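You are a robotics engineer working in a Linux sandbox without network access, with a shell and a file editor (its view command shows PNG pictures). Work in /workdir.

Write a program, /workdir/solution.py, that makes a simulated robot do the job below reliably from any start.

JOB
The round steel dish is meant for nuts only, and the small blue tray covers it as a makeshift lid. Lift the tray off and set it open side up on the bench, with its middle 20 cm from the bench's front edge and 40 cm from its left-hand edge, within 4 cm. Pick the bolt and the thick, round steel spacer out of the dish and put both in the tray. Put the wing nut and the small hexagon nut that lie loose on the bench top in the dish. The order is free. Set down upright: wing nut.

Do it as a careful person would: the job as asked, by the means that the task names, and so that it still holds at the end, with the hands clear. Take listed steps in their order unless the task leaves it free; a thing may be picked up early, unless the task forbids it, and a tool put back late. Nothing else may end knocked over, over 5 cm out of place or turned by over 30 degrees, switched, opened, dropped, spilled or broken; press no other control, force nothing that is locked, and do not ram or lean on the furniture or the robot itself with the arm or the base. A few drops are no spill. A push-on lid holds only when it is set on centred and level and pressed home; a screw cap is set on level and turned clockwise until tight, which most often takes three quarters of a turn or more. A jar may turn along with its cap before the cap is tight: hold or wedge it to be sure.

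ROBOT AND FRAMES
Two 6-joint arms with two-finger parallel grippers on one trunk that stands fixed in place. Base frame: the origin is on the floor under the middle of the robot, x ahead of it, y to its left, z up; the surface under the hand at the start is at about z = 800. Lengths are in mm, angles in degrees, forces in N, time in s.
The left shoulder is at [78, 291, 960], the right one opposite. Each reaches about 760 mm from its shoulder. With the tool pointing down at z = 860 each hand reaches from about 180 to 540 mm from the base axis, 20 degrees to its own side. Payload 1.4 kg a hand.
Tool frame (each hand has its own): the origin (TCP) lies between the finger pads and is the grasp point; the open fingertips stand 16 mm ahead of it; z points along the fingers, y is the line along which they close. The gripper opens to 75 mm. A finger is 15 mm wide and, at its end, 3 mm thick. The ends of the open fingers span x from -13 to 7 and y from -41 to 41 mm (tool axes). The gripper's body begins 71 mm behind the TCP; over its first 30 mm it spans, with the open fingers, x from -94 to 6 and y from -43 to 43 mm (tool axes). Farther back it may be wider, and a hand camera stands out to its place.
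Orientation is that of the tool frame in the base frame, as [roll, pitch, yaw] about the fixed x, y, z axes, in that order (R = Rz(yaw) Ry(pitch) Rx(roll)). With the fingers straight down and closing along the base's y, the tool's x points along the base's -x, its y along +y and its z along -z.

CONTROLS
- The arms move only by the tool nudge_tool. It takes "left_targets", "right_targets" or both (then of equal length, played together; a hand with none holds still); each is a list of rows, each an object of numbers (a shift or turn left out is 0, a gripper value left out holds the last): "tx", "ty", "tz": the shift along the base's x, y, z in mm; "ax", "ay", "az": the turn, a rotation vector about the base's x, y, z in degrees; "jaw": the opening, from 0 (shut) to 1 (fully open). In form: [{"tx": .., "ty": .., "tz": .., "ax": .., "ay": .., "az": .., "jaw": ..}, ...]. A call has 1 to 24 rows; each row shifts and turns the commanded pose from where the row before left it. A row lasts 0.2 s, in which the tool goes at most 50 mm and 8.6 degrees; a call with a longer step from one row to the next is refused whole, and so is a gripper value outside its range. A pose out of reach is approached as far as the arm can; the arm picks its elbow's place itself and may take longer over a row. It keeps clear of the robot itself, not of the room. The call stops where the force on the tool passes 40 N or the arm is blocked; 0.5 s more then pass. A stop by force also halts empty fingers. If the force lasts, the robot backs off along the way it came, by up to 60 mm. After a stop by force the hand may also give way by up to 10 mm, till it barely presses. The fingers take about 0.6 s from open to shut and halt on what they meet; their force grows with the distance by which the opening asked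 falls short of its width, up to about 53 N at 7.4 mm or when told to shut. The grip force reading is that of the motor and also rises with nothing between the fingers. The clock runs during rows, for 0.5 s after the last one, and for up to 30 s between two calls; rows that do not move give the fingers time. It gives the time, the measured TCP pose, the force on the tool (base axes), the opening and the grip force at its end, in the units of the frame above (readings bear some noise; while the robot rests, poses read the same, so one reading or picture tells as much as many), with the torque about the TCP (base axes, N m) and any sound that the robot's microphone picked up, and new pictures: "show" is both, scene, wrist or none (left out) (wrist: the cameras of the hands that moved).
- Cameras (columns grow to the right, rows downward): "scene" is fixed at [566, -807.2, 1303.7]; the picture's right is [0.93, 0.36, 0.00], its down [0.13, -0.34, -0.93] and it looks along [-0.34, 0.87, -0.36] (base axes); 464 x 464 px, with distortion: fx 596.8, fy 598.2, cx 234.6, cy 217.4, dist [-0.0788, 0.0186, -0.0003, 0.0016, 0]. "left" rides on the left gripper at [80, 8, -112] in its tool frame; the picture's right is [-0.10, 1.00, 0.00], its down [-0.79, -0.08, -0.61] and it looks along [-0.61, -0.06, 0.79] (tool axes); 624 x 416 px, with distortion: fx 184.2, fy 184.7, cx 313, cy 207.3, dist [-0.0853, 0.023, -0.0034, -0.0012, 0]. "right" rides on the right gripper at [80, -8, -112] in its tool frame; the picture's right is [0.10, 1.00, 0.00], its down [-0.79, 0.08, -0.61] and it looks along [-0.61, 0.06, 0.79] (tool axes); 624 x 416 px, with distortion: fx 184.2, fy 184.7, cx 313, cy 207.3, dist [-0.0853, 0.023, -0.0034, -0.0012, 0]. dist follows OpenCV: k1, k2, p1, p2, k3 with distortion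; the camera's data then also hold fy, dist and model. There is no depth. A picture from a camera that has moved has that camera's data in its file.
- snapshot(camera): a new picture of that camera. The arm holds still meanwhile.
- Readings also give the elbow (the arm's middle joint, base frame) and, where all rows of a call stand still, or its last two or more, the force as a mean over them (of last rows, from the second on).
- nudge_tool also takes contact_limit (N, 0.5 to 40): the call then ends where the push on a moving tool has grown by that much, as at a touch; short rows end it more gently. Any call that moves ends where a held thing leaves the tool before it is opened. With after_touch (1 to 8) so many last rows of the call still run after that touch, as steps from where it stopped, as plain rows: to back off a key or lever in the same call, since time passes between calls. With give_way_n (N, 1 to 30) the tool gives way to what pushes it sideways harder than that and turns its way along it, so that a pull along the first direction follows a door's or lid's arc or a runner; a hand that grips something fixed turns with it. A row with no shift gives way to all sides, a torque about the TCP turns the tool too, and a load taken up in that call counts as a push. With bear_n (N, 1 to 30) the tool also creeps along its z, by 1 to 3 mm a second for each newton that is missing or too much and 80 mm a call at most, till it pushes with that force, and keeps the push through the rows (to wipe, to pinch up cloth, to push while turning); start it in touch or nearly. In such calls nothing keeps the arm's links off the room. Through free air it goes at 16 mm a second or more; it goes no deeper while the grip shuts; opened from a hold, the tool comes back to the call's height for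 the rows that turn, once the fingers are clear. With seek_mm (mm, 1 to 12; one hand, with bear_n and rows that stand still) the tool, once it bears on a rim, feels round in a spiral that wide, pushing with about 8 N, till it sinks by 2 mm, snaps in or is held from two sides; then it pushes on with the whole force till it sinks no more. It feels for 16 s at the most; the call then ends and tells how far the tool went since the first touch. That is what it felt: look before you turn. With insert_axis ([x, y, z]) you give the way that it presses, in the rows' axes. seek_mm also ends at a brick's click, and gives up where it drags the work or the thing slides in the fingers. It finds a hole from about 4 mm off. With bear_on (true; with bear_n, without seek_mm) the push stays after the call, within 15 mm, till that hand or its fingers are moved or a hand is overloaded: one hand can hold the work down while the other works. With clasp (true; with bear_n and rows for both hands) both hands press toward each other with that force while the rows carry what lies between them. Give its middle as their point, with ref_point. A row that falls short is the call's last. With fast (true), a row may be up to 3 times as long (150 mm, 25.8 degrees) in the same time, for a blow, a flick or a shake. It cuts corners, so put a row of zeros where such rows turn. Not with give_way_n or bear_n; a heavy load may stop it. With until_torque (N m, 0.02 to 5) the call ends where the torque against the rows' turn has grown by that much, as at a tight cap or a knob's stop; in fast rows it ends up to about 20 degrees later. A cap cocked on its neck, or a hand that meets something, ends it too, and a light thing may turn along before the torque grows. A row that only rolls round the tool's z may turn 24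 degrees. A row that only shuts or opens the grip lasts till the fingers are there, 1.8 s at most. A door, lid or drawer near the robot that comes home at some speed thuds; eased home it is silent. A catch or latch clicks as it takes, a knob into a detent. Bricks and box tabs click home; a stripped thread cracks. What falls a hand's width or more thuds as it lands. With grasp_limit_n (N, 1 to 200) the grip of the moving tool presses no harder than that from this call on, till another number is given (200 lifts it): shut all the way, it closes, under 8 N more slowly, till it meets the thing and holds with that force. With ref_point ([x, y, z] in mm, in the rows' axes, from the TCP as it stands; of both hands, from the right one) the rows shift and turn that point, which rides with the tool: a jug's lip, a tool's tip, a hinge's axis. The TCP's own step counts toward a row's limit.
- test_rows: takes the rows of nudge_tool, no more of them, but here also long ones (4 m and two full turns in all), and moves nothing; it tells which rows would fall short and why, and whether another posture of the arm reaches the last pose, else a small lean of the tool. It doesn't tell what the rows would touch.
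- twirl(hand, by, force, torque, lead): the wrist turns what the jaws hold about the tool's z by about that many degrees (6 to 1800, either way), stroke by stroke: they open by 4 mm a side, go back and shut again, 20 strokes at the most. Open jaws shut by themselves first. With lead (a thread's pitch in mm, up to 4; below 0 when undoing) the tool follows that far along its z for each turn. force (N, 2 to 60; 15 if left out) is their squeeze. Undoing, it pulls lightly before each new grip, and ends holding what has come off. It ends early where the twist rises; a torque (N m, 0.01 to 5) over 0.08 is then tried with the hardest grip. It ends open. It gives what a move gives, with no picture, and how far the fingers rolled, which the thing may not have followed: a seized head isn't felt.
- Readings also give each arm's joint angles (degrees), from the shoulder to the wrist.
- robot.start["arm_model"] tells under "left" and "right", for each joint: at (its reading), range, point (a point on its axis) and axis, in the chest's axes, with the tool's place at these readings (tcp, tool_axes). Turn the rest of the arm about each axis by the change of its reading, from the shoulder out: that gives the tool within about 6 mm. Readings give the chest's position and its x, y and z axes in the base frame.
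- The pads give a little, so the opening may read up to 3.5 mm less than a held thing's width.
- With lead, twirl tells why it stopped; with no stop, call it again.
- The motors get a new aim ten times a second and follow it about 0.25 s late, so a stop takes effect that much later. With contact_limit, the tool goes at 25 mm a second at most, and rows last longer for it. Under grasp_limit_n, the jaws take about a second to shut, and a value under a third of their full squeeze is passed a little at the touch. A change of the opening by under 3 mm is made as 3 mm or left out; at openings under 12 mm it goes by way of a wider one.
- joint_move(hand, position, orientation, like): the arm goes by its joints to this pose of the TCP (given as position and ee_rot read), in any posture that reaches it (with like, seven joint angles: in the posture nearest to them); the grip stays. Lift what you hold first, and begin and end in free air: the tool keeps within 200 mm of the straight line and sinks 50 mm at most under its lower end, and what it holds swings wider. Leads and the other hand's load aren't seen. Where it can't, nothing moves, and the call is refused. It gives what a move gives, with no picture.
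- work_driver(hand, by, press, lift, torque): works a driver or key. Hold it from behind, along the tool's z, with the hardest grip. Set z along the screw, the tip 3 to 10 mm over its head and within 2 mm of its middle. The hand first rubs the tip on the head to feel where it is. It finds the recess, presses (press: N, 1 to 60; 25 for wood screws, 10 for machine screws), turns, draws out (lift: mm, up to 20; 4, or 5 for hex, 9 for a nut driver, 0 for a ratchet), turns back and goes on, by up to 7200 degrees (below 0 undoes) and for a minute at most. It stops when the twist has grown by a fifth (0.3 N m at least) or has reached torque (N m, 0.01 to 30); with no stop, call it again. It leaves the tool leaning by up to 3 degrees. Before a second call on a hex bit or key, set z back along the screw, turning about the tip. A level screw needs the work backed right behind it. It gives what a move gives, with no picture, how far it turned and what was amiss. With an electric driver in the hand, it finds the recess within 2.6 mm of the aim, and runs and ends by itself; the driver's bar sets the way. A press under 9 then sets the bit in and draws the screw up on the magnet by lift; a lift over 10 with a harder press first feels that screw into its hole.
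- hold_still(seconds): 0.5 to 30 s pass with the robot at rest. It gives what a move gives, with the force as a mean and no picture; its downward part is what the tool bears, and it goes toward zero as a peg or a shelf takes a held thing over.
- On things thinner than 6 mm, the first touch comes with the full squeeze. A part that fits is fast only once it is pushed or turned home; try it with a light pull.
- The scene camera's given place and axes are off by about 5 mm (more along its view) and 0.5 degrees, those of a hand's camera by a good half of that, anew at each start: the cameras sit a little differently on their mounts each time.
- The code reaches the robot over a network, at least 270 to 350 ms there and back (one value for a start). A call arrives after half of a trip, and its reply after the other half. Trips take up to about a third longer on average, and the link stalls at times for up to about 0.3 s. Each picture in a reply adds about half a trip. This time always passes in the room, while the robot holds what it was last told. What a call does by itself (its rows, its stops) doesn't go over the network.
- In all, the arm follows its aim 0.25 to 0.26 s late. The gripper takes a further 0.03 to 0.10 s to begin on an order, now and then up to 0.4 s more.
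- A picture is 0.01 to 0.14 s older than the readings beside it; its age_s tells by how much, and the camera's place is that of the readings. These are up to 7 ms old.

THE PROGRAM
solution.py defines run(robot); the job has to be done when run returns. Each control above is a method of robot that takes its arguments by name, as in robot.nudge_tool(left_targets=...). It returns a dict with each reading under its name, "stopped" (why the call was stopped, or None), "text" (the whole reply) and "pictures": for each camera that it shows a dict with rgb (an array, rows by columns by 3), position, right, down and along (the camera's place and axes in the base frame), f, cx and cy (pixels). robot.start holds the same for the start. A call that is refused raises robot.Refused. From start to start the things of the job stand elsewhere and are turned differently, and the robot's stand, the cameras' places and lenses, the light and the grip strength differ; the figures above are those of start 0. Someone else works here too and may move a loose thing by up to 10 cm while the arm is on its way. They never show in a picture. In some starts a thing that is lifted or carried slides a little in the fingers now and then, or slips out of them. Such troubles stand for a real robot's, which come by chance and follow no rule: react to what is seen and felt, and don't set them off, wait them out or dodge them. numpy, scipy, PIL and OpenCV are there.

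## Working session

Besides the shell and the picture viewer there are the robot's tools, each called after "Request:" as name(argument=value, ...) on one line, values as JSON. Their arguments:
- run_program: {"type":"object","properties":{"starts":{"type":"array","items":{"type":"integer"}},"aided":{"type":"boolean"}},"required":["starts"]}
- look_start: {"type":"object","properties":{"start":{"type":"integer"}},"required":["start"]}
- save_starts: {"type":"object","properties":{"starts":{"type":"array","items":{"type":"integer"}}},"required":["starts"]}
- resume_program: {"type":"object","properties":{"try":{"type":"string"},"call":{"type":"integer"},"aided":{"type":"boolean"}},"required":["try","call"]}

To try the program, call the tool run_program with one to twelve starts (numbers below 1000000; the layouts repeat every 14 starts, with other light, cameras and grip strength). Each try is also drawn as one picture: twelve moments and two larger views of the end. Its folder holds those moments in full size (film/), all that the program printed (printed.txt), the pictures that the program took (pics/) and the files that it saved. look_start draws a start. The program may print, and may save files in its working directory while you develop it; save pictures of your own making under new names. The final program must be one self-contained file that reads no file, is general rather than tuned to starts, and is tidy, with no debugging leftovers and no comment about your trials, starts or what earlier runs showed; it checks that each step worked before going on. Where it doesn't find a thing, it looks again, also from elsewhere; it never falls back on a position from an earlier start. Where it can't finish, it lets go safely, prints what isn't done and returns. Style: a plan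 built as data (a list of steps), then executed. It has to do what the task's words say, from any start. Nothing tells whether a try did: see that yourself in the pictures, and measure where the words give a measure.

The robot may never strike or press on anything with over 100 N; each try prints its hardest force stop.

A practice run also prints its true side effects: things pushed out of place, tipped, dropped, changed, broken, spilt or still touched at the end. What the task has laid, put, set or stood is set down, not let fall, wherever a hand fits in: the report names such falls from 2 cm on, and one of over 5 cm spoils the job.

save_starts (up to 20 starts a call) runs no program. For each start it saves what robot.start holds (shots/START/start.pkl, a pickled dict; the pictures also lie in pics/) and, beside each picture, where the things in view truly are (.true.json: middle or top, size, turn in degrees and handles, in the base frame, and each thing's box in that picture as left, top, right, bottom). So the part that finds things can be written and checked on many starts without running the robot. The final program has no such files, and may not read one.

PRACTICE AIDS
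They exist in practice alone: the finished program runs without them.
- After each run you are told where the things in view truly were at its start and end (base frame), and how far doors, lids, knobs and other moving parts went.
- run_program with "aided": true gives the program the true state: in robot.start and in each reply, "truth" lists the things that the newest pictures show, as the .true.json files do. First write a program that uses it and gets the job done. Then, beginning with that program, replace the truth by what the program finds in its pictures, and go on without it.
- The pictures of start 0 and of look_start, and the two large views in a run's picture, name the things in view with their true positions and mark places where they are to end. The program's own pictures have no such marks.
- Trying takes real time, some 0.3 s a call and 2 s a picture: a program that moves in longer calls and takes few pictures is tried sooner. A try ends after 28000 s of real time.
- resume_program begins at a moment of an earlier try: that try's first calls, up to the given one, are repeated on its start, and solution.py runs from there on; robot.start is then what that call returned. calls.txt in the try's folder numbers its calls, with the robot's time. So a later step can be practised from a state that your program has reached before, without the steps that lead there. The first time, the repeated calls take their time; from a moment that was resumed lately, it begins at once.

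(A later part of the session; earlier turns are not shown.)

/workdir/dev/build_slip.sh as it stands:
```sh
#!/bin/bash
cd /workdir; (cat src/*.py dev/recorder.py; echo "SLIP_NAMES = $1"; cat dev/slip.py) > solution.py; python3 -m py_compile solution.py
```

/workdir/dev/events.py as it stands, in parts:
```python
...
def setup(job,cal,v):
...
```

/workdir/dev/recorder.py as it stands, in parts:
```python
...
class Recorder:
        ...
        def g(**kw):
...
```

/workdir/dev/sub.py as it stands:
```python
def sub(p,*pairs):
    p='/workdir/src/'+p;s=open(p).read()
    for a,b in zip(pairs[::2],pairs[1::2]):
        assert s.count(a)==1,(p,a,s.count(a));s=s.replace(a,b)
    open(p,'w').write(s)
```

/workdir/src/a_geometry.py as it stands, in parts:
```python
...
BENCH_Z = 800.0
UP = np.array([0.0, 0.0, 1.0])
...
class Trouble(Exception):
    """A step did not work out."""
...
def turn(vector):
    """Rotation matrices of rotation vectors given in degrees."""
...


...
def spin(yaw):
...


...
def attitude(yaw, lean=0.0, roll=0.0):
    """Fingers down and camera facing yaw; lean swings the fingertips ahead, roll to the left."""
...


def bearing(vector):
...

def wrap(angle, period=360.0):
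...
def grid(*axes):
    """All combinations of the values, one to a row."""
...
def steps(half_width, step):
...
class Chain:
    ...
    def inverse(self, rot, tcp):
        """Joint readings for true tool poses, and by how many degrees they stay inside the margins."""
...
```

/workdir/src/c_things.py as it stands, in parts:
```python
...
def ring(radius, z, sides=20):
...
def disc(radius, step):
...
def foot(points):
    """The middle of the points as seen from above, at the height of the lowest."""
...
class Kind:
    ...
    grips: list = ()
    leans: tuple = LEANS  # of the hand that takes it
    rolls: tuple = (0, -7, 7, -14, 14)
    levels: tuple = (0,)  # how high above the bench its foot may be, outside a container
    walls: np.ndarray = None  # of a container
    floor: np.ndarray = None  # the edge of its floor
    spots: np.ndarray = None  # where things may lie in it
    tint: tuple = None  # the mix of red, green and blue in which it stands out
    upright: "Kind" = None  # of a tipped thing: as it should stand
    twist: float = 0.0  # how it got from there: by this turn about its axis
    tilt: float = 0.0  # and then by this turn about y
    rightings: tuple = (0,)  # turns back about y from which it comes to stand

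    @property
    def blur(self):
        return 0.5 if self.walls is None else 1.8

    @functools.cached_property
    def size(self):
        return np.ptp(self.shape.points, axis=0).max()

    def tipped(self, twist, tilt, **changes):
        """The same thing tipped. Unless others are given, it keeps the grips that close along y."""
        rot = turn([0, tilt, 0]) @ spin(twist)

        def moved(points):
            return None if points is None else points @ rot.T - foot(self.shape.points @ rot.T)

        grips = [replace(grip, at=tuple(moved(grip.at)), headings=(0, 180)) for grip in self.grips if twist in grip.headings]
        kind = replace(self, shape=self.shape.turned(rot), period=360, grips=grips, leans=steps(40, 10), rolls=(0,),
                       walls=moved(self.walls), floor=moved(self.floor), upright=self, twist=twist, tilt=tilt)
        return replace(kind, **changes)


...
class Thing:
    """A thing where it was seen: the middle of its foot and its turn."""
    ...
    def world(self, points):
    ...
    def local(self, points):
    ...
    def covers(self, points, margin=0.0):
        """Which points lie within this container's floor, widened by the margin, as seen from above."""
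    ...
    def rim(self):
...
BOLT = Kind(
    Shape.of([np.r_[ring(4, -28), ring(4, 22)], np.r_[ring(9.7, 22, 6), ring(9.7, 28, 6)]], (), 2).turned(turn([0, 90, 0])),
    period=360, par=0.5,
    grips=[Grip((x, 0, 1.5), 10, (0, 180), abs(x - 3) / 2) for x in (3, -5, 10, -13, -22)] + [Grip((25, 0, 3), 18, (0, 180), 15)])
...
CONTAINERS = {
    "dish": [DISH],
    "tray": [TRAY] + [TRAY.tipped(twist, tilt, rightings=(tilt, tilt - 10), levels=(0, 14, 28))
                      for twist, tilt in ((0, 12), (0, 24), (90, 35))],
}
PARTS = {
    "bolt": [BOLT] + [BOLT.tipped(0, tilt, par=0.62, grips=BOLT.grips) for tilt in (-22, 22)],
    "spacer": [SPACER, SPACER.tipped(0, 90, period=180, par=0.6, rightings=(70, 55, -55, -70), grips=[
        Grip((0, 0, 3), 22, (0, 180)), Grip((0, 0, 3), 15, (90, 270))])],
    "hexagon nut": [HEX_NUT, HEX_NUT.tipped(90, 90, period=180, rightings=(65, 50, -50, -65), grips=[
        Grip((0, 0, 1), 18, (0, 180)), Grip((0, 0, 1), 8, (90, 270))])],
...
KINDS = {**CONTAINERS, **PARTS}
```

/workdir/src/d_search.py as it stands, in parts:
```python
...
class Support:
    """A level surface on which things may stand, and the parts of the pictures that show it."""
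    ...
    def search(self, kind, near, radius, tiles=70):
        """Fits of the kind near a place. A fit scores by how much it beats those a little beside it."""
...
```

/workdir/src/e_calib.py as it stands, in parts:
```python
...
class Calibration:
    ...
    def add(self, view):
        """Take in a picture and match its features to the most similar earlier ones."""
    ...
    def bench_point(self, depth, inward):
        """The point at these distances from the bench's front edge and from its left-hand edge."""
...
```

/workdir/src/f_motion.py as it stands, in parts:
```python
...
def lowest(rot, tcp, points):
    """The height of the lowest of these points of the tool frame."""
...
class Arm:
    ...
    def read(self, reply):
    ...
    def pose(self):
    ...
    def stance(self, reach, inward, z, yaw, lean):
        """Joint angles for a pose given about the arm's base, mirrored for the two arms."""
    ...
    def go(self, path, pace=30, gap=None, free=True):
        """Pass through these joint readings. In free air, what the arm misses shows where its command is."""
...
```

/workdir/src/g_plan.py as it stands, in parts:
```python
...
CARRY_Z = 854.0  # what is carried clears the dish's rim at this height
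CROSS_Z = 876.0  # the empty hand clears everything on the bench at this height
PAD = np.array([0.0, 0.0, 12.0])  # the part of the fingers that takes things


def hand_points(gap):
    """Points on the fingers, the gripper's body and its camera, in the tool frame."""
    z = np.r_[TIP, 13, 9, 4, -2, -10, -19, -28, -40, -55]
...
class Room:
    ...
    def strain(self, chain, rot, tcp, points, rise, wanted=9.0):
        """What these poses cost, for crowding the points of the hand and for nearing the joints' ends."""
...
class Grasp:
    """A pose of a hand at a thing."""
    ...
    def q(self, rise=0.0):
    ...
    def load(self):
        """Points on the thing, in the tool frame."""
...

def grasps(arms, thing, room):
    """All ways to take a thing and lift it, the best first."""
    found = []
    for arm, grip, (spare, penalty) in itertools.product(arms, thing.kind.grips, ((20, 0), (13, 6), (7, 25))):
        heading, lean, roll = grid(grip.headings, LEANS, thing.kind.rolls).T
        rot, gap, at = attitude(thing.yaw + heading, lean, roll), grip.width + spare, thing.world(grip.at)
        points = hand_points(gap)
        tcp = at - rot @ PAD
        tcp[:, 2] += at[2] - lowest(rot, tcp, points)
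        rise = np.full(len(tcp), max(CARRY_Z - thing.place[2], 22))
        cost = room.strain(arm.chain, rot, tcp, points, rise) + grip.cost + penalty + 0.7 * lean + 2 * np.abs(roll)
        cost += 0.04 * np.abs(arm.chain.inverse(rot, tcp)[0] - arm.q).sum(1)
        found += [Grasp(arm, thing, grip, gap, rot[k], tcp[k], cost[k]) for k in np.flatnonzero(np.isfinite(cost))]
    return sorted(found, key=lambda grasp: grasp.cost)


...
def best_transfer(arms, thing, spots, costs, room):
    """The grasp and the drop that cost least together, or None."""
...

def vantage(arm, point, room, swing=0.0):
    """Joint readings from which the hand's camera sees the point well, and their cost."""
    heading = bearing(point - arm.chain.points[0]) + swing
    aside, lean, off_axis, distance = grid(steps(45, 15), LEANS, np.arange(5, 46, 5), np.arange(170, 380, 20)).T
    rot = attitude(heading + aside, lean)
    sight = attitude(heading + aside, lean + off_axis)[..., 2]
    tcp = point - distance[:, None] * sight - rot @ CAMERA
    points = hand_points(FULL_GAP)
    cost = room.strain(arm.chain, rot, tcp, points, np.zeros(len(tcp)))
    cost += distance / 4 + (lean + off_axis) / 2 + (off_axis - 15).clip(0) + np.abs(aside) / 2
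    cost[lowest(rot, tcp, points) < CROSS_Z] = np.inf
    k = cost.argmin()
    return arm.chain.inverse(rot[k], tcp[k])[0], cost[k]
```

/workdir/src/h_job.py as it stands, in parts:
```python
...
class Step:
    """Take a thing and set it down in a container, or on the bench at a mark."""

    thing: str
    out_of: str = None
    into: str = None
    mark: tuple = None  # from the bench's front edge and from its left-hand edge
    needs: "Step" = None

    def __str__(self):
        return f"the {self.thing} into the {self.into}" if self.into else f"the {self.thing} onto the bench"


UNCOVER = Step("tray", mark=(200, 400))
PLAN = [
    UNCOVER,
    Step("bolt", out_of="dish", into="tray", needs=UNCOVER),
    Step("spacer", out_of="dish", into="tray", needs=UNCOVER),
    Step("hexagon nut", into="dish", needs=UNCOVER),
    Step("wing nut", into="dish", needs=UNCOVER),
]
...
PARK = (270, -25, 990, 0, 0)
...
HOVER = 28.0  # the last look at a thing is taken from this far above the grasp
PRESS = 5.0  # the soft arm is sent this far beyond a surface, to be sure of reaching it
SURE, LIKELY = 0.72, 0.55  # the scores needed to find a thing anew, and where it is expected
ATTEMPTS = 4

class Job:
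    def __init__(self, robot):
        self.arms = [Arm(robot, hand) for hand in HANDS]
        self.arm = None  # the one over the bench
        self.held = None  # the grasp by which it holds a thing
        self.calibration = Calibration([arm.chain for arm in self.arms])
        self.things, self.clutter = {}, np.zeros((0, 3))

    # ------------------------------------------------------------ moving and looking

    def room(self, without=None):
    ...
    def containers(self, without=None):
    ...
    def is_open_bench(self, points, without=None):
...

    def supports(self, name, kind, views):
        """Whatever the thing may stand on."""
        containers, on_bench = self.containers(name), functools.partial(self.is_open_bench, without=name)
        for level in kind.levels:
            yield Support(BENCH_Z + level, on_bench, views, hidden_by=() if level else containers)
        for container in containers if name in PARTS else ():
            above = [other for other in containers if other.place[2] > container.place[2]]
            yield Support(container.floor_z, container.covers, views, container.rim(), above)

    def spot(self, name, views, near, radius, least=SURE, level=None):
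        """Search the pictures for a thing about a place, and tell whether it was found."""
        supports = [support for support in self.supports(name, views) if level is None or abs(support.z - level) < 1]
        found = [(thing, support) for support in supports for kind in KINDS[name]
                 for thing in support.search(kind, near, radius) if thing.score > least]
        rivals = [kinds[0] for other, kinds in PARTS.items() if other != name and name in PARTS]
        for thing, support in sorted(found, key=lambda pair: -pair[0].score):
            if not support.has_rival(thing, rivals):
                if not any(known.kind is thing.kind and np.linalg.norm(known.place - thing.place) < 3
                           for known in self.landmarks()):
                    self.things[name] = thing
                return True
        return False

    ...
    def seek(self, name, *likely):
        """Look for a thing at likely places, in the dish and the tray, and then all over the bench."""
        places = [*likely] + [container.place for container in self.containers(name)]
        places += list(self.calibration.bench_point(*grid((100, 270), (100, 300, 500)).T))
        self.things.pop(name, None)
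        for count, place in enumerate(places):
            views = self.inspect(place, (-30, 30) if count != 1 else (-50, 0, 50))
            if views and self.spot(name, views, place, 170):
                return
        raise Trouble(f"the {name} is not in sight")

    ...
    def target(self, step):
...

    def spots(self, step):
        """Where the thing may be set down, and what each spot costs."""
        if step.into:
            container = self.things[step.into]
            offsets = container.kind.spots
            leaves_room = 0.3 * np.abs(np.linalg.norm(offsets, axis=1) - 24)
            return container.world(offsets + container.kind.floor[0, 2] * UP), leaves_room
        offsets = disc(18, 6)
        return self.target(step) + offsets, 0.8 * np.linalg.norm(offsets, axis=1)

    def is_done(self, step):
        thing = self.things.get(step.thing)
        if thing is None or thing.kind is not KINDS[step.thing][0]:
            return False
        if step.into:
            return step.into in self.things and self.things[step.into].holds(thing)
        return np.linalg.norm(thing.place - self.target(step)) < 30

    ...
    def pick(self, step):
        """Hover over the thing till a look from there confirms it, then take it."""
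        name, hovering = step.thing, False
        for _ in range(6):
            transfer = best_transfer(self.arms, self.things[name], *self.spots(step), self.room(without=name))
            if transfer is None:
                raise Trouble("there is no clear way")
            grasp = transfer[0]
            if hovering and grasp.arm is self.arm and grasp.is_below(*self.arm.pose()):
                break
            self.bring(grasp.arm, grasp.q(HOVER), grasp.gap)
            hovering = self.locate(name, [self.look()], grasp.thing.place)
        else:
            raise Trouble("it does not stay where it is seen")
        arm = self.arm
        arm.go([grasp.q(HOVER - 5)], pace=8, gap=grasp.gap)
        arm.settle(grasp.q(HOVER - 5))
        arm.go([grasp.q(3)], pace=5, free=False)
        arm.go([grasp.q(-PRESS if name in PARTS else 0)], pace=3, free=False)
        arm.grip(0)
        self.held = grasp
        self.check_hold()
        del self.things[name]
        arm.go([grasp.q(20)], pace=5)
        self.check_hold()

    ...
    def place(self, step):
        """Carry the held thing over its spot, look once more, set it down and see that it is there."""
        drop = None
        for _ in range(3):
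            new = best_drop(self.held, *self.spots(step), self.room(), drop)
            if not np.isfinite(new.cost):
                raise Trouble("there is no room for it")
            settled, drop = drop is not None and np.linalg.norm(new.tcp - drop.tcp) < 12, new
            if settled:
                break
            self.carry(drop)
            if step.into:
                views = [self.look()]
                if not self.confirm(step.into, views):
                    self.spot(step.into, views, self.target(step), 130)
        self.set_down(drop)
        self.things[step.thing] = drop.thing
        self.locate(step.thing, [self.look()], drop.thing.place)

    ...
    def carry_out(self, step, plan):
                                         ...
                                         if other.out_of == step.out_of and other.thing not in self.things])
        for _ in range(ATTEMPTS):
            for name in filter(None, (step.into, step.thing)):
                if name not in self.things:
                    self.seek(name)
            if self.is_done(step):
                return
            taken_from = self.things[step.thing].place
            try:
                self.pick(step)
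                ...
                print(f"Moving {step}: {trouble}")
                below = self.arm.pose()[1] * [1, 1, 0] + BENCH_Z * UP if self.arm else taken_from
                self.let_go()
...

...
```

```bash
cd /workdir/dev && for f in events.py replay.py recorder.py slip.py tray_only.py notes.py t_kinds.py stats.py pics.py; do echo "#### $f"; cat $f; done
```

```text
#### events.py
from prep import *
import re
def truth_thing(cal,v,name):
    T=v.truth.get((TRUE_NAME[name],True))
    if T is None:return None
    p,yaw,tilt=true_place(cal,v,name);z=T['centre'][2];return p,yaw,tilt,z
def setup(job,cal,v):
    job.things={}
    for n,k in(('dish',DISH),('tray',TRAY)):
        t=truth_thing(cal,v,n)
        if t and t[2]<3:job.things[n]=Thing(k,t[0],t[1]*(n=='tray'),1)
def events(run):
    L,job,cal=load(run);seen=set()
    for i,x in enumerate(L):
        if x[0]=='note' and str(x[2][0]).startswith('spot'):
            m=re.match(r'spot (.*?) n(\d+) r(\d+)',x[2][0]);name,n=m[1],int(m[2])
            snaps=[j for j in range(i) if L[j][0]=='snapshot'][-n:];views=[v for v in cal.views if v.index in snaps]
            if len(views)<n or n>5 or (name,tuple(snaps)) in seen:continue
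            seen.add((name,tuple(snaps)));setup(job,cal,views[-1]);yield job,cal,name,views,truth_thing(cal,views[-1],name)
#### replay.py
import sys,pickle,time,os,glob
def lib(*files):
    src=''.join(open('/workdir/src/'+f).read() for f in files);exec(compile(src,'lib','exec'),globals())
lib(*sorted(f for f in os.listdir('/workdir/src') if f.endswith('.py')))
np.set_printoptions(linewidth=200,suppress=True,precision=2);cv2.setNumThreads(1)
TRUE_NAME={'tray':'fuse tray','dish':'steel parts dish','bolt':'bolt','spacer':'steel spacer','hexagon nut':'nut','wing nut':'wing nut'}
RUNS=[os.path.basename(p) for p in sorted(glob.glob('/workdir/runs/01[01]_*'))]+['009_start0','009_start13','005_start2']
def log(run):return pickle.load(open(f'/workdir/runs/{run}/log.pkl','rb'))
def views_of(L):
    st=L[0][2];ch={h:Chain(st,h) for h in HANDS};last=st;out=[];T={}
    for i,(n,k,r) in enumerate(L):
        if n=='note':continue
        for t in r.get('truth',[]):T[(t['name'],'centre' in t)]=t
        if 'left_position' in r:last=r
        if n=='snapshot':
            v=View({**last,'pictures':r['pictures']},ch[k['camera']]);v.truth=dict(T);v.index=i;v.held=v.gap<22 and last[k['camera']+'_gripper_force']>20;out.append(v)
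    return ch,out
def cached(run):return pickle.load(open('/workdir/view/%s.pkl'%run,'rb'))
def true_place(cal,v,name):
    T=v.truth
    if (TRUE_NAME[name],True) not in T:return None
    t=T[(TRUE_NAME[name],True)];top=cal.views[-1].truth[('workbench top',False)]['top']
    return cal.bench.world(np.r_[t['centre'][:2],t['foot_top_z'][0]]-[top[0]-260,top[1]+300,800]),t['yaw']+cal.bench.yaw,t['tilt']
def crop(v,centre,half,scale,curves=(),text=''):
    c=v.pixels(np.array(centre,float));M=np.array([[scale,0,half*scale-c[0]*scale],[0,scale,half*scale-c[1]*scale]])
    im=cv2.warpAffine(v.rgb[...,::-1],M,(int(2*half*scale),)*2,flags=cv2.INTER_CUBIC)
    for P in curves:
        for p in v.pixels(P)@M[:,:2].T+M[:,2]:cv2.circle(im,tuple(np.round(p*16).astype(int)),14,(0,0,255),-1,cv2.LINE_AA,4)
    cv2.putText(im,f'{v.index} {text}',(4,16),0,0.5,(0,255,255),1);return im
def tile(ims,cols,name='view/sheet.png'):
    ims=list(ims)
    while len(ims)%cols:ims.append(ims[0]*0)
    cv2.imwrite('/workdir/'+name,np.vstack([np.hstack(ims[i:i+cols]) for i in range(0,len(ims),cols)]))
#### recorder.py


# ---- development recorder
import pickle, time, traceback
LOG = []
TRUE_NAME={'tray':'fuse tray','dish':'steel parts dish','bolt':'bolt','spacer':'steel spacer','hexagon nut':'nut','wing nut':'wing nut'}
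TRUTH = {}
class Recorder:
    def __init__(s, robot):
        s._r = robot; s.start = robot.start; s.Refused = robot.Refused
        LOG.append(('start', {}, robot.start)); s._keep(robot.start)
    def _keep(s, r):
        for t in r.get('truth', []) or []:
            TRUTH[(t['name'], 'centre' in t)] = t
    def __getattr__(s, name):
        f = getattr(s._r, name)
        def g(**kw):
            r = f(**kw); LOG.append((name, kw, r)); s._keep(r); return r
        return g
def note(*a):
    LOG.append(('note', {}, a))
_spot = Job.spot
def spot(s, name, views, near, radius, least=SURE, level=None):
    t0 = time.process_time(); ok = _spot(s, name, views, near, radius, least, level); t = s.things.get(name)
    txt = f'spot {name} n{len(views)} r{radius} ' + (f'{t.score:.2f} k{KINDS[name].index(t.kind)} {t.place.round()} {t.yaw:.0f}' if ok else f'NOT near {np.round(near)}')
    if ok and (TRUE_NAME[name], True) in TRUTH and ('workbench top', False) in TRUTH:
        T = TRUTH[TRUE_NAME[name], True]; top = TRUTH['workbench top', False]['top']
        p = s.calibration.bench.world(np.r_[T['centre'][:2], T['foot_top_z'][0]] - [top[0] - 260, top[1] + 300, 800])
        txt += f" err {(t.place - p).round(1)} {wrap(t.yaw - T['yaw'] - s.calibration.bench.yaw, min(180, t.kind.period)) if t.kind.period else 0:.0f} tilt {T['tilt']}"
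    note(txt + f' {time.process_time() - t0:.1f}s'); return ok
Job.spot = spot
_pick = Job.pick
def pick(s, step):
    try: _pick(s, step)
    finally:
        g = s.held
        if g: note('pick', step.thing, g.arm.hand, Rotation.from_matrix(g.rot @ np.diag([-1, 1, -1.])).as_euler('ZYX', degrees=True).round(), g.grip.at, 'open', g.gap, 'gap', s.arm.gap, 'cost %.0f' % g.cost)
Job.pick = pick
_run = run
def run(robot):
    np.set_printoptions(linewidth=200, suppress=True, precision=2)
    try:
        _run(Recorder(robot))
    except Exception:
        traceback.print_exc()
    finally:
        pickle.dump(LOG, open('log.pkl', 'wb'))
#### slip.py


# ---- development hook: let things go in mid carry
SLIPS = set(SLIP_NAMES)
_carry, _call = Job.carry, Arm.call
ARMED = []
def carry(s, drop):
    name = next(n for n, ks in KINDS.items() if s.held.thing.kind in ks)
    if name in SLIPS:
        SLIPS.discard(name); ARMED.append(name)
    _carry(s, drop)
def call(s, rows, **o):
    if not ARMED: return _call(s, rows, **o)
    name = ARMED.pop()
    rng = np.random.default_rng(int(abs(s.q).sum() * 1e4))
    rows = [dict(r) for r in rows]
    k = int(rng.integers(0, len(rows)))
    rows = rows[:k + 1] + [dict(r) for r in rows[k + 1:k + 2]] + [{'tx': 0.0}, {'tx': 0.0}]
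    rows[k]['jaw'] = (s.gap + 9) / 75
    note('SLIP', name, k)
    _call(s, rows[-24:], **o)
    s.aim = s.q
    note('LANDED', name, {k: v for k, v in TRUTH.get((TRUE_NAME[name], True), {}).items() if k in ('centre', 'yaw', 'tilt', 'foot_top_z')})
    s.gap = 0.0
    raise Trouble('dev slip')
Job.carry, Arm.call = carry, call
#### tray_only.py


def work(s, plan):
    s.survey()
    try:
        s.pick(plan[0]); s.place(plan[0])
    except Trouble as t:
        below = s.arm.pose()[1] * [1, 1, 0] + BENCH_Z * UP
        s.let_go()
        s.inspect(below); s.inspect(s.things['dish'].place, (-50, 0, 50))
        print(TRUTH['fuse tray', True], TRUTH.get(('fuse tray', False)), TRUTH['steel parts dish', True]['centre'])
Job.work = work
#### notes.py
import sys,pickle,glob,numpy as np
np.set_printoptions(linewidth=200,suppress=True,precision=1)
for p in sorted(glob.glob(f'/workdir/runs/{sys.argv[1]}/log.pkl')):
    print('##',p.split('/')[-2]);L=pickle.load(open(p,'rb'))
    for i,(n,k,r) in enumerate(L):
        if n=='note':
            s=' '.join(map(str,r)).replace('  ',' ').replace('. ',' ').replace('.]',']').replace('[ ','[')
            if len(sys.argv)<3 or any(w in s for w in sys.argv[2:]):print(i,s)
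        elif r.get('stopped'):print(i,'STOP',r['stopped'][:90])
#### t_kinds.py
from events import *
from multiprocessing import Pool
def one(run):
    out=[]
    for job,cal,name,views,t in events(run):
        if name not in PARTS or t is None:continue
        p,yaw,tilt,z=t
        sup=[s for s in job.supports(name,KINDS[name][0],views) if s.includes(p[None])[0]]
        if not sup:continue
        s=sup[-1];p=p*[1,1,0]+s.z*UP
        if not s.best_masks(KINDS[name][0],p):continue
        best=[max(s.search(k,p,14),key=lambda t:t.score,default=None) for k in KINDS[name]]
        out.append((name,tilt,s.z,run,views[-1].index,len(views),[b.score if b else 0 for b in best],[np.linalg.norm(b.place-p) if b else 99 for b in best],min(v.coarseness(p) for v in views)))
    return out
if __name__=='__main__':
    runs=[os.path.basename(p)[:-4] for g in sys.argv[1:] for p in sorted(glob.glob('/workdir/view/'+g+'.cal'))]
    with Pool(2) as P:R=sum(P.map(one,runs,1),[])
    pickle.dump(R,open('/tmp/kinds.pkl','wb'))
    for name in PARTS:
        rows=[r for r in R if r[0]==name];up=[r for r in rows if name=='bolt' or r[1]<15 or r[1]>165]
        S=np.array([r[6] for r in up]);print(name,len(up),'upright score pct',np.percentile(S[:,0],[0,5,25,50]),'ratios max/95/50',[np.percentile(S[:,k]/S[:,0].clip(.1),[100,95,50]) for k in range(1,S.shape[1])])
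        for r in rows:
            if r not in up or r[6][0]<.6:print('   ',r[1:6],np.array(r[6]),np.array(r[7]).round(),round(r[8]))
#### stats.py
import sys,pickle,glob,re,numpy as np
np.set_printoptions(linewidth=200,suppress=True,precision=2)
S={};P={}
for pat in sys.argv[1:]:
  for p in sorted(glob.glob(f'/workdir/runs/{pat}/log.pkl')):
    run=p.split('/')[-2]
    for i,(n,k,r) in enumerate(pickle.load(open(p,'rb'))):
        if n!='note':continue
        if r[0]=='pick':P.setdefault(r[1],[]).append((r[-2],float(r[-1][5:]),run));continue
        m=re.match(r'spot (.*) n(\d+) r(\d+) ([\d.]+) k\d \[(.*?)\] (\S+)(?: err \[(.*?)\] (\S+))?',r[0])
        if m:S.setdefault((m[1],min(int(m[2]),3),round(float(m[5].split()[2]))),[]).append((float(m[4]),np.hypot(*map(float,m[7].split()[:2])) if m[7] else 0,abs(float(m[8] or 0)),run[9:]+':%d'%i))
for k,v in sorted(S.items()):
    a=np.array([x[:3] for x in v]);print(k,len(v),'score',np.percentile(a[:,0],[0,10,50]),v[a[:,0].argmin()][3],'err',np.percentile(a[:,1],[50,90,100]),v[a[:,1].argmax()][3],'yaw',a[:,2].max())
for k,v in P.items():print(k,'gap',min(x[0] for x in v),max(x[0] for x in v),'cost',max(v,key=lambda x:x[1])[1:])
#### pics.py
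import sys
from replay import *
# usage: pics.py RUN:index[,index] ...   (first snapshots at or after each index)
ims=[]
for a in sys.argv[1:]:
    run,idx=a.split(':');L=log(run)
    for j in map(int,idx.split(',')):
        i=next(i for i in range(j,len(L)) if L[i][0]=='snapshot')
        im=list(L[i][2]['pictures'].values())[0]['rgb'][:260,92:532,::-1].copy();cv2.putText(im,f'{run} {i}',(5,16),0,.5,(0,255,255),2);ims.append(im)
tile(ims,3)
```

```bash
cd /workdir/dev && cat > /tmp/edit1.py <<'EOF'
from sub import sub
sub('c_things.py',
'''    upright: "Kind" = None  # of a tipped thing: as it should stand
''','''    proper: "Kind" = None  # of a tipped thing: as it should stand
''',
'''    rightings: tuple = (0,)  # turns back about y from which it comes to stand

''','''    rightings: tuple = ()  # turns back about y from which it comes to stand

    @property
    def is_tipped(self):
        return self.proper is not None

''',
'upright=self, twist','proper=self, twist',
'''TRAY.tipped(twist, tilt, rightings=(tilt, tilt - 10), levels=(0, 14, 28))''',
'''TRAY.tipped(twist, tilt, par=0.62, rightings=(tilt, tilt - 10), levels=(0, 14, 28))''',
'''BOLT.tipped(0, tilt, par=0.62, grips=BOLT.grips)''','''BOLT.tipped(0, tilt, par=0.62, rightings=(tilt, 0), grips=BOLT.grips)''')

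s=open('/workdir/src/g_plan.py').read()
a=s.index('def grasps(');b=s.index('def vantage(')
new='''    def righted(self):
        """The same hold, turned in each way that brings a tipped thing to stand, with what that costs."""
        thing, kind = self.thing, self.thing.kind
        for angle in kind.rightings:
            back = turn([0, -angle, 0])
            rot = spin(thing.yaw) @ back @ spin(-thing.yaw) @ self.rot
            tcp = thing.world(back @ thing.local(self.tcp) - foot(kind.shape.points @ back.T))
            fall = max(0.0, thing.place[2] - lowest(rot, tcp, hand_points(self.grip.width + RELEASE)))
            if rot[2, 2] < -0.7 and fall < 10:
                yield replace(self, thing=Thing(kind.proper, thing.place, thing.yaw + kind.twist), rot=rot,
                              tcp=tcp + fall * UP, cost=abs(kind.tilt) - abs(angle) + 3 * fall)


@dataclass
class Goal:
    """Spots on which a thing may be set down, and what each costs."""

    spots: np.ndarray
    costs: np.ndarray
    clearance: float  # wanted around the thing and the hand
    is_righting: bool = False


def grasps(arms, thing, room):
    """All ways to take a thing and lift it, the best first."""
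    found = []
    for arm, grip, (spare, shift, penalty) in itertools.product(arms, thing.kind.grips, OPENINGS):
        heading, lean, roll = grid(grip.headings, thing.kind.leans, thing.kind.rolls).T
        rot, gap, at = attitude(thing.yaw + heading, lean, roll), grip.width + spare, thing.world(grip.at)
        points = hand_points(gap)
        tcp = at - rot @ (PAD + [shift, 0, 0])
        tcp[:, 2] += at[2] - lowest(rot, tcp, points)
        rise = np.full(len(tcp), max(CARRY_Z - thing.place[2], 22))
        cost = room.strain(arm.chain, rot, tcp, points, rise) + grip.cost + penalty + 0.7 * np.abs(lean) + 2 * np.abs(roll)
        cost += 0.04 * np.abs(arm.chain.inverse(rot, tcp)[0] - arm.q).sum(1)
        found += [Grasp(arm, thing, grip, gap, rot[k], tcp[k], cost[k]) for k in np.flatnonzero(np.isfinite(cost))]
    return sorted(found, key=lambda grasp: grasp.cost)


def drop_at(hold, goal, room, near):
    """The hold, turned and shifted so as to set its thing down on the goal's best spot."""
    index, angle = grid(np.arange(len(goal.spots)), steps(170, 10)).T
    spots, thing, chain = goal.spots[index.astype(int)], hold.thing, hold.arm.chain
    rot, tcp = spin(angle) @ hold.rot, spots + spin(angle) @ (hold.tcp - thing.place)
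    gap = hold.grip.width + RELEASE
    cost = room.strain(chain, rot, tcp, np.r_[hand_points(gap), hold.load()], CARRY_Z - spots[:, 2], goal.clearance)
    cost += hold.cost + goal.costs[index.astype(int)] + 0.06 * np.abs(angle)
    if thing.kind.is_tipped:  # lying across the arm's reach, it can be taken with either lean
        cost += np.abs(wrap(thing.yaw + angle + 90 - bearing(spots - chain.points[0]), 180)) / 2
    if near is not None:
        cost += np.linalg.norm(tcp - near.tcp, axis=1).clip(0, 30) / 3 + np.linalg.norm(rot - near.rot, axis=(1, 2)) * 10
    k = cost.argmin()
    return Grasp(hold.arm, Thing(thing.kind, spots[k], thing.yaw + angle[k]), hold.grip, gap, rot[k], tcp[k], cost[k])


def best_drop(grasp, goals, room, near=None, limit=np.inf):
    """The cheapest way under the limit to set the grasped thing down at one of the goals, or None."""
    best = None
    for goal in goals:
        for hold in grasp.righted() if goal.is_righting else [replace(grasp, cost=0.0)]:
            if hold.cost + goal.costs.min() < limit and (drop := drop_at(hold, goal, room, near)).cost < limit:
                best, limit = drop, drop.cost
    return best


def best_grasp(arms, thing, goals, room):
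    """The grasp that costs least together with its drop, or None."""
    best, least, tried = None, np.inf, set()
    for grasp in grasps(arms, thing, room):
        if grasp.cost > least - 3:
            break
        key = (grasp.arm.hand, grasp.grip, thing.kind.period and tuple(grasp.rot[:2, 1].round(2)), tuple(grasp.rot[2].round(2)))
        if key not in tried:
            tried.add(key)
            if drop := best_drop(grasp, goals, room, limit=least - grasp.cost):
                best, least = grasp, grasp.cost + drop.cost
    return best


'''
s=s[:a].rstrip('\n')+'\n\n'+new+s[b:]
s=s.replace('''PAD = np.array([0.0, 0.0, 12.0])  # the part of the fingers that takes things
''','''PAD = np.array([0.0, 0.0, 12.0])  # the part of the fingers that takes things
# Ways to open for a thing: wider than it by so much, off its middle by so much, and at what cost.
OPENINGS = ((20, 0, 0), (13, 0, 6), (7, 0, 25), (9, 4, 40))
RELEASE = 11.0  # to let a thing go, the fingers open by this much
''')
open('/workdir/src/g_plan.py','w').write(s)

sub('h_job.py',
'''    needs: "Step" = None
''','''    upright: bool = False
    needs: "Step" = None
''',
'Step("tray", mark=(200, 400))','Step("tray", mark=(200, 400), upright=True)',
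'Step("wing nut", into="dish", needs','Step("wing nut", into="dish", upright=True, needs',
'ATTEMPTS = 4','ATTEMPTS = 6',
'''        self.things, self.clutter = {}, np.zeros((0, 3))
''','''        self.things, self.clutter = {}, np.zeros((0, 3))
        self.disturbed = set()  # the names of things that were handled or lost
''',
'''    def supports(self, name, kind, views):''',
'''    def kinds(self, name):
        """The ways in which a thing may lie. A container that was seen or set down level stays so."""
        stands = name in CONTAINERS and name in self.things and not self.things[name].kind.is_tipped
        return KINDS[name] if name in self.disturbed and not stands else KINDS[name][:1]

    def supports(self, name, kind, views):''',
'''        for container in containers if name in PARTS else ():
            above = [other for other in containers if other.place[2] > container.place[2]]
            yield Support(container.floor_z, container.covers, views, container.rim(), above)
''','''        for container in containers:
            if name in PARTS and not container.kind.is_tipped:
                above = [other for other in containers if other.place[2] > container.place[2]]
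                yield Support(container.floor_z, container.covers, views, container.rim(), above)
''',
'''        supports = [support for support in self.supports(name, views) if level is None or abs(support.z - level) < 1]
        found = [(thing, support) for support in supports for kind in KINDS[name]
                 for thing in support.search(kind, near, radius) if thing.score > least]
        rivals = [kinds[0] for other, kinds in PARTS.items() if other != name and name in PARTS]
''','''        found = [(thing, support) for kind in self.kinds(name) for support in self.supports(name, kind, views)
                 if level is None or abs(support.z - level) < 1
                 for thing in support.search(kind, near, radius) if thing.score > least]
        rivals = [self.things[other].kind if other in self.things else kinds[0]
                  for other, kinds in PARTS.items() if other != name and name in PARTS]
''',
'''        self.things.pop(name, None)
''','''        self.things.pop(name, None)
        self.disturbed.add(name)
''',
'''    def spots(self, step):
        """Where the thing may be set down, and what each spot costs."""
        if step.into:
            container = self.things[step.into]
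            offsets = container.kind.spots
            leaves_room = 0.3 * np.abs(np.linalg.norm(offsets, axis=1) - 24)
            return container.world(offsets + container.kind.floor[0, 2] * UP), leaves_room
        offsets = disc(18, 6)
        return self.target(step) + offsets, 0.8 * np.linalg.norm(offsets, axis=1)
''','''    def goals(self, step, kind):
        """Where the thing may be set down: where it belongs or, for a better grip, on the bench."""
        if step.into:
            container = self.things[step.into]
            offsets = container.kind.spots
            leaves_room = 0.3 * np.abs(np.linalg.norm(offsets, axis=1) - 24)
            final = Goal(container.world(offsets) * [1, 1, 0] + container.floor_z * UP, leaves_room, 9)
        else:
            offsets = disc(18, 6)
            final = Goal(self.target(step) + offsets, 0.8 * np.linalg.norm(offsets, axis=1), 20)
        spots = self.calibration.bench_point(*grid(np.arange(50, 260, 40), np.arange(60, 600, 40)).T)
        detour = Goal(spots, np.linalg.norm(spots - WITHIN_REACH, axis=1) / 10, 35)
        if not kind.is_tipped:
            options = [(final, False, 0), (detour, False, 400)]
        elif step.upright:
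            options = [(final, True, 0), (detour, True, 50), (detour, False, 400)]
        else:
            options = [(final, True, 0), (final, False, 50), (detour, False, 400)]
        return [replace(goal, is_righting=is_righting, costs=goal.costs + extra) for goal, is_righting, extra in options]
''',
'''thing.kind is not KINDS[step.thing][0]:''','''(step.upright and thing.kind.is_tipped):''',
'''            transfer = best_transfer(self.arms, self.things[name], *self.spots(step), self.room(without=name))
            if transfer is None:
                raise Trouble("there is no clear way")
            grasp = transfer[0]
''','''            thing = self.things[name]
            grasp = best_grasp(self.arms, thing, self.goals(step, thing.kind), self.room(without=name))
            if grasp is None:
                raise Trouble("there is no clear way")
''',
'''        arm = self.arm
        arm.go([grasp.q(HOVER - 5)], pace=8''','''        arm = self.arm
        self.disturbed.add(name)
        arm.go([grasp.q(HOVER - 5)], pace=8''',
'''            new = best_drop(self.held, *self.spots(step), self.room(), drop)
            if not np.isfinite(new.cost):
''','''            new = best_drop(self.held, self.goals(step, self.held.thing.kind), self.room(), drop)
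            if new is None:
''',
'''        for _ in range(ATTEMPTS):
''','''        has_fallen = False  # a thing that falls into its place has not been set down there
        for _ in range(ATTEMPTS):
''',
'''            if self.is_done(step):
                return
            taken_from = self.things[step.thing].place
''','''            if self.is_done(step) and not has_fallen:
                return
            taken_from, has_fallen = self.things[step.thing].place, False
''',
'''                below = self.arm.pose()''','''                has_fallen = step.thing not in self.things
                below = self.arm.pose()''',
'''PRESS = 5.0''','''WITHIN_REACH = np.array([340.0, 0.0, BENCH_Z])  # of both hands
PRESS = 5.0''')
EOF
python3 /tmp/edit1.py && python3 -c "
from replay import *
print(sys.version)
print({n:[(k.twist,k.tilt,k.rightings,len(k.grips)) for k in ks] for n,ks in KINDS.items()})"; cat t_plan.py | head -40
```

```text
from replay import *
import replay,json,types
replay.lib('d_motion.py','e_things.py','g_plan.py');globals().update({k:v for k,v in vars(replay).items() if k[0]!='_'})
off=float(sys.argv[1])
def desc(t):
    if t is None:return 'NONE'
    out=''
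    for g in t:
        yaw,ml,roll=Rotation.from_matrix(g.rot@np.diag([-1,1,-1.])).as_euler('ZYX',degrees=True)
        out+=' [y%4.0f q4 %3.0f c%3.0f]'%(yaw,g.q()[2],g.cost)
    return '%s l%2.0f r%3.0f gap%2.0f'%(g.arm.hand[0],-ml,roll,t[0].gap)+out
for s in range(14):
    st=pickle.load(open(f'/workdir/shots/{s}/start.pkl','rb'));T={}
    for f in os.listdir(f'/workdir/shots/{s}/pics'):
        if f.endswith('.true.json'):
            j=json.load(open(f'/workdir/shots/{s}/pics/'+f));j=j['things'] if isinstance(j,dict) else j
            for t in j:T[(t['name'],'centre' in t)]=t
    arms=[Arm(types.SimpleNamespace(start=st),h) for h in HANDS]
    for a in arms:a.chain.errors[3]=off;a.q=np.array([-25,9,92,78,90,0.])
    cal=Calibration([]);top=T[('workbench top',False)]['top'];cal.bench=np.array([top[0]-260,top[1]+300,0.])
    dc=np.array(T[('fuse tray',True)]['centre'])*[1,1,0]
    W={'dish':Thing(DISH,dc+800*UP,0),'tray':Thing(TRAY,dc+842*UP,90),'bolt':Thing(BOLT,dc+[0,20,814],90),'spacer':Thing(SPACER,dc+[0,-30,814],0)}
    for n,k in(('wing nut',WING_NUT),('nut',HEX_NUT)):
        if (n,True) in T:t=T[(n,True)];W[n]=Thing(k,np.array(t['centre'])*[1,1,0]+800*UP,t['yaw'])
    clutter=np.r_[ring(31,819,90)+dc+[100,170,0],np.linspace([158,-117,808],[167,20,818],80)+dc,grid(np.arange(152,186,2),np.arange(10,100,2),[831])+dc]
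    corner,back,right=cal.bench_axes();goal=corner+200*back+400*right
    print(s,'dish',dc[:2],'goal',goal[:2]);t0=time.time()
    for n,dst in(('tray',None),('bolt','tray'),('spacer','tray'),('nut','dish'),('wing nut','dish')):
        if n not in W:continue
        room=Room(np.concatenate([clutter]+[t.solid() for k,t in W.items() if k!=n]),cal)
        if dst:d=W[dst];spots=d.world(d.kind.spots+d.kind.floor*UP);costs=0.3*np.abs(np.linalg.norm(d.kind.spots,axis=1)-24)
        else:o=disc(20,10);spots=goal+o;costs=0.6*np.linalg.norm(o,axis=1)
        t1=time.time();t=best_transfer(arms,W[n],spots,costs,room)
        print('    %-8s'%n,desc(t),'%.1fs'%(time.time()-t1),end=' ')
        if t:W[n]=t[1].thing;print((W[n].place-(W[dst].place if dst else goal))[:2].round(),round(W[n].yaw))
        else:print()Traceback (most recent call last):
  File "/tmp/edit1.py", line 1, in <module>
    from sub import sub
ModuleNotFoundError: No module named 'sub'
```

```bash
cd /workdir/dev && export OMP_NUM_THREADS=1 OPENBLAS_NUM_THREADS=1 && PYTHONPATH=. python3 /tmp/edit1.py && python3 -c "
from replay import *
print(sys.version)
print({n:[(k.twist,k.tilt,k.rightings,len(k.grips)) for k in ks] for n,ks in KINDS.items()})"
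cat > t_tipplan.py <<'EOF'
from events import *
from multiprocessing import Pool
def desc(g):
    yaw,ml,roll=Rotation.from_matrix(g.rot@np.diag([-1,1,-1.])).as_euler('ZYX',degrees=True)
    return '[%s y%4.0f l%3.0f r%3.0f c%3.0f]'%(g.arm.hand[0],yaw,-ml,roll,g.cost)
def one(args):
    run,name,k,where=args
    L,job,cal=load(run);setup(job,cal,cal.views[-1]);rng=np.random.default_rng(hash((run[-2:].encode()[1],k,where))%1000)
    for a in job.arms:a.q=a.stance(*PARK)
    step=next(s for s in PLAN if s.thing==name);kind=KINDS[name][k];out=[]
    for _ in range(4):
        if where==0:
            while True:
                p=job.things['dish'].place*[1,1,0]+[*rng.uniform(-130,130,2),800]
                if all(not c.covers(p,35) for c in job.containers()) and job.is_open_bench(p+ring(25,0)).all():break
        else:p=job.things['dish'].place+[*rng.uniform(-28,28,2),14]
        t=Thing(kind,p,rng.uniform(0,360));txt='';t0=time.time()
        for n in range(4):
            job.things[name]=t
            if n and job.is_done(step):break
            room=job.room(without=name);goals=job.goals(step,t.kind);g=best_grasp(job.arms,t,goals,room)
            if g is None:txt+=' NONE';break
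            d=best_drop(g,goals,room);t=d.thing;txt+=' '+desc(g)+desc(d)+'z%d%s'%(t.place[2],'T'*t.kind.is_tipped)
        else:txt+=' LOOP'
        out.append(f'{name} k{k} w{where} {time.time()-t0:.0f}s'+txt)
    return '\n'.join(out)
if __name__=='__main__':
    jobs=[('015_start5%d'%(i%8),n,k,w) for i,(n,k,w) in enumerate((n,k,w) for n in ('wing nut','spacer','hexagon nut') for k in range(1,len(KINDS[n])) for w in (0,1))]
    with Pool(2) as P:print('\n'.join(P.map(one,jobs,1)))
EOF
python3 t_tipplan.py
```

```text
3.13.15 (main, Aug  5 2026, 12:25:43) [GCC 15.3.0]
{'dish': [(0.0, 0.0, (), 0)], 'tray': [(0.0, 0.0, (), 12), (0, 12, (12, 2), 10), (0, 24, (24, 14), 10), (90, 35, (35, 25), 2)], 'bolt': [(0.0, 0.0, (), 6), (0, -22, (-22, 0), 6), (0, 22, (22, 0), 6)], 'spacer': [(0.0, 0.0, (), 1), (0, 90, (70, 55, -55, -70), 2)], 'hexagon nut': [(0.0, 0.0, (), 1), (90, 90, (65, 50, -50, -65), 2)], 'wing nut': [(0.0, 0.0, (), 3), (0, 50, (50, 40, 30), 1), (90, 108, (80, 70), 2)]}
wing nut k1 w0 0s NONE
wing nut k1 w0 0s [l y -90 l 10 r -0 c 50][l y -90 l 40 r  0 c 31]z814
wing nut k1 w0 1s [r y  62 l 20 r  0 c 27][r y 142 l 20 r -0 c408]z800T [r y 142 l-10 r  0 c 17][r y 102 l 40 r  0 c 19]z814
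wing nut k1 w0 0s NONE
wing nut k1 w1 0s [r y  18 l 10 r  0 c 14][r y  18 l 40 r -0 c 31]z814
wing nut k1 w1 0s [r y 104 l 30 r  0 c 31][r y 134 l-20 r  0 c 11]z814
wing nut k1 w1 0s [l y -63 l 30 r -0 c 29][l y-123 l-20 r  0 c 13]z814
wing nut k1 w1 0s [l y-125 l-10 r  0 c 17][l y-125 l 40 r  0 c 17]z814
wing nut k2 w0 0s [r y  52 l 40 r  0 c 37][r y 142 l-40 r -0 c 40]z814
wing nut k2 w0 1s [l y -55 l 40 r  0 c 38][l y-135 l-40 r  0 c 39]z814
wing nut k2 w0 1s [r y  92 l 10 r  0 c 29][r y  32 l 10 r  0 c418]z800T [r y 122 l 30 r  0 c 31][r y 152 l-40 r  0 c 51]z814
wing nut k2 w0 0s NONE
wing nut k2 w1 0s [l y -91 l 10 r  0 c 28][l y -51 l 10 r  0 c406]z800T [l y-141 l 30 r  0 c 34][l y  79 l-40 r -0 c 52]z814
wing nut k2 w1 1s [l y -35 l 20 r  0 c 30][l y -45 l 20 r -0 c405]z800T [l y-135 l 30 r  0 c134][l y-135 l-40 r -0 c 50]z814
wing nut k2 w1 0s [r y  40 l 30 r  0 c 88][r y -70 l-40 r -0 c 50]z814
wing nut k2 w1 0s [l y -84 l 30 r  0 c 32][l y  76 l-40 r  0 c 50]z814
spacer k1 w0 0s [l y  67 l 10 r  0 c 17][l y  57 l-45 r  0 c 40]z803
spacer k1 w0 0s [l y  24 l 30 r  0 c 31][l y  54 l-40 r  0 c 24]z803
spacer k1 w0 0s NONE
spacer k1 w0 0s [l y -42 l 40 r -0 c 37][l y -52 l 40 r  0 c 51]z803T
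spacer k1 w1 0s [l y -46 l 30 r -0 c 30][l y -36 l 30 r -0 c 53]z803T
spacer k1 w1 0s [l y-130 l-30 r  0 c 38][l y -90 l 40 r -0 c 26]z803
spacer k1 w1 0s [r y  26 l 40 r  0 c 36][r y  26 l 40 r  0 c 51]z803T
spacer k1 w1 0s [r y  25 l 40 r -0 c 45][r y -75 l-30 r  0 c 26]z803
hexagon nut k1 w0 0s [r y -74 l-30 r -0 c 37][r y -34 l 35 r -0 c 29]z814
hexagon nut k1 w0 0s [l y  57 l-20 r -0 c 23][l y  47 l 45 r  0 c 29]z814
hexagon nut k1 w0 0s [l y  82 l -0 r  0 c  8][l y -38 l -0 r  0 c 58]z814T
hexagon nut k1 w0 0s [l y  54 l-20 r -0 c 23][l y  44 l 45 r -0 c 29]z814
hexagon nut k1 w1 1s [r y  -2 l 40 r  0 c 37][r y -42 l-25 r -0 c 27]z814
hexagon nut k1 w1 0s [r y  82 l -0 r  0 c  8][r y  42 l -0 r  0 c 54]z814T
hexagon nut k1 w1 0s [r y  43 l -0 r  0 c  7][r y 123 l -0 r  0 c 56]z814T
hexagon nut k1 w1 0s [r y -72 l-10 r  0 c 16][r y -52 l 40 r -0 c 43]z814
```

```bash
cd /workdir/dev && export OMP_NUM_THREADS=1 OPENBLAS_NUM_THREADS=1 && python3 - <<'EOF'
from sub import sub
sub('c_things.py','leans=steps(40, 10), rolls=(0,),','leans=steps(40, 10),')
EOF
sed -i "s/if g is None:txt+=' NONE';break/if g is None:txt+=' NONE %s yaw %d dish %s'%(t.place.round(),t.yaw,job.things['dish'].place.round());break/" t_tipplan.py; python3 t_tipplan.py | grep -E "NONE|LOOP"; grep -n "rolls" ../src/*.py
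```

```text
wing nut k1 w0 0s NONE [644.  80. 800.] yaw 39 dish [519.  19. 800.]
wing nut k2 w0 0s NONE [555.  27. 800.] yaw 228 dish [456.  20. 800.]
../src/c_things.py:101:    rolls: tuple = (0, -7, 7, -14, 14)
../src/c_things.py:193:    + [Grip((x, 0, 6), 3, (90, 270), 8) for x in (-63.5, 63.5)], rolls=(0,), levels=(0, 42),
../src/g_plan.py:101:        heading, lean, roll = grid(grip.headings, thing.kind.leans, thing.kind.rolls).T
```

```bash
cd /workdir && dev/build_slip.sh "['bolt','spacer','hexagon nut','wing nut']" && tail -5 solution.py
```

```text
    s.aim = s.q
    note('LANDED', name, {k: v for k, v in TRUTH.get((TRUE_NAME[name], True), {}).items() if k in ('centre', 'yaw', 'tilt', 'foot_top_z')})
    s.gap = 0.0
    raise Trouble('dev slip')
Job.carry, Arm.call = carry, call
```

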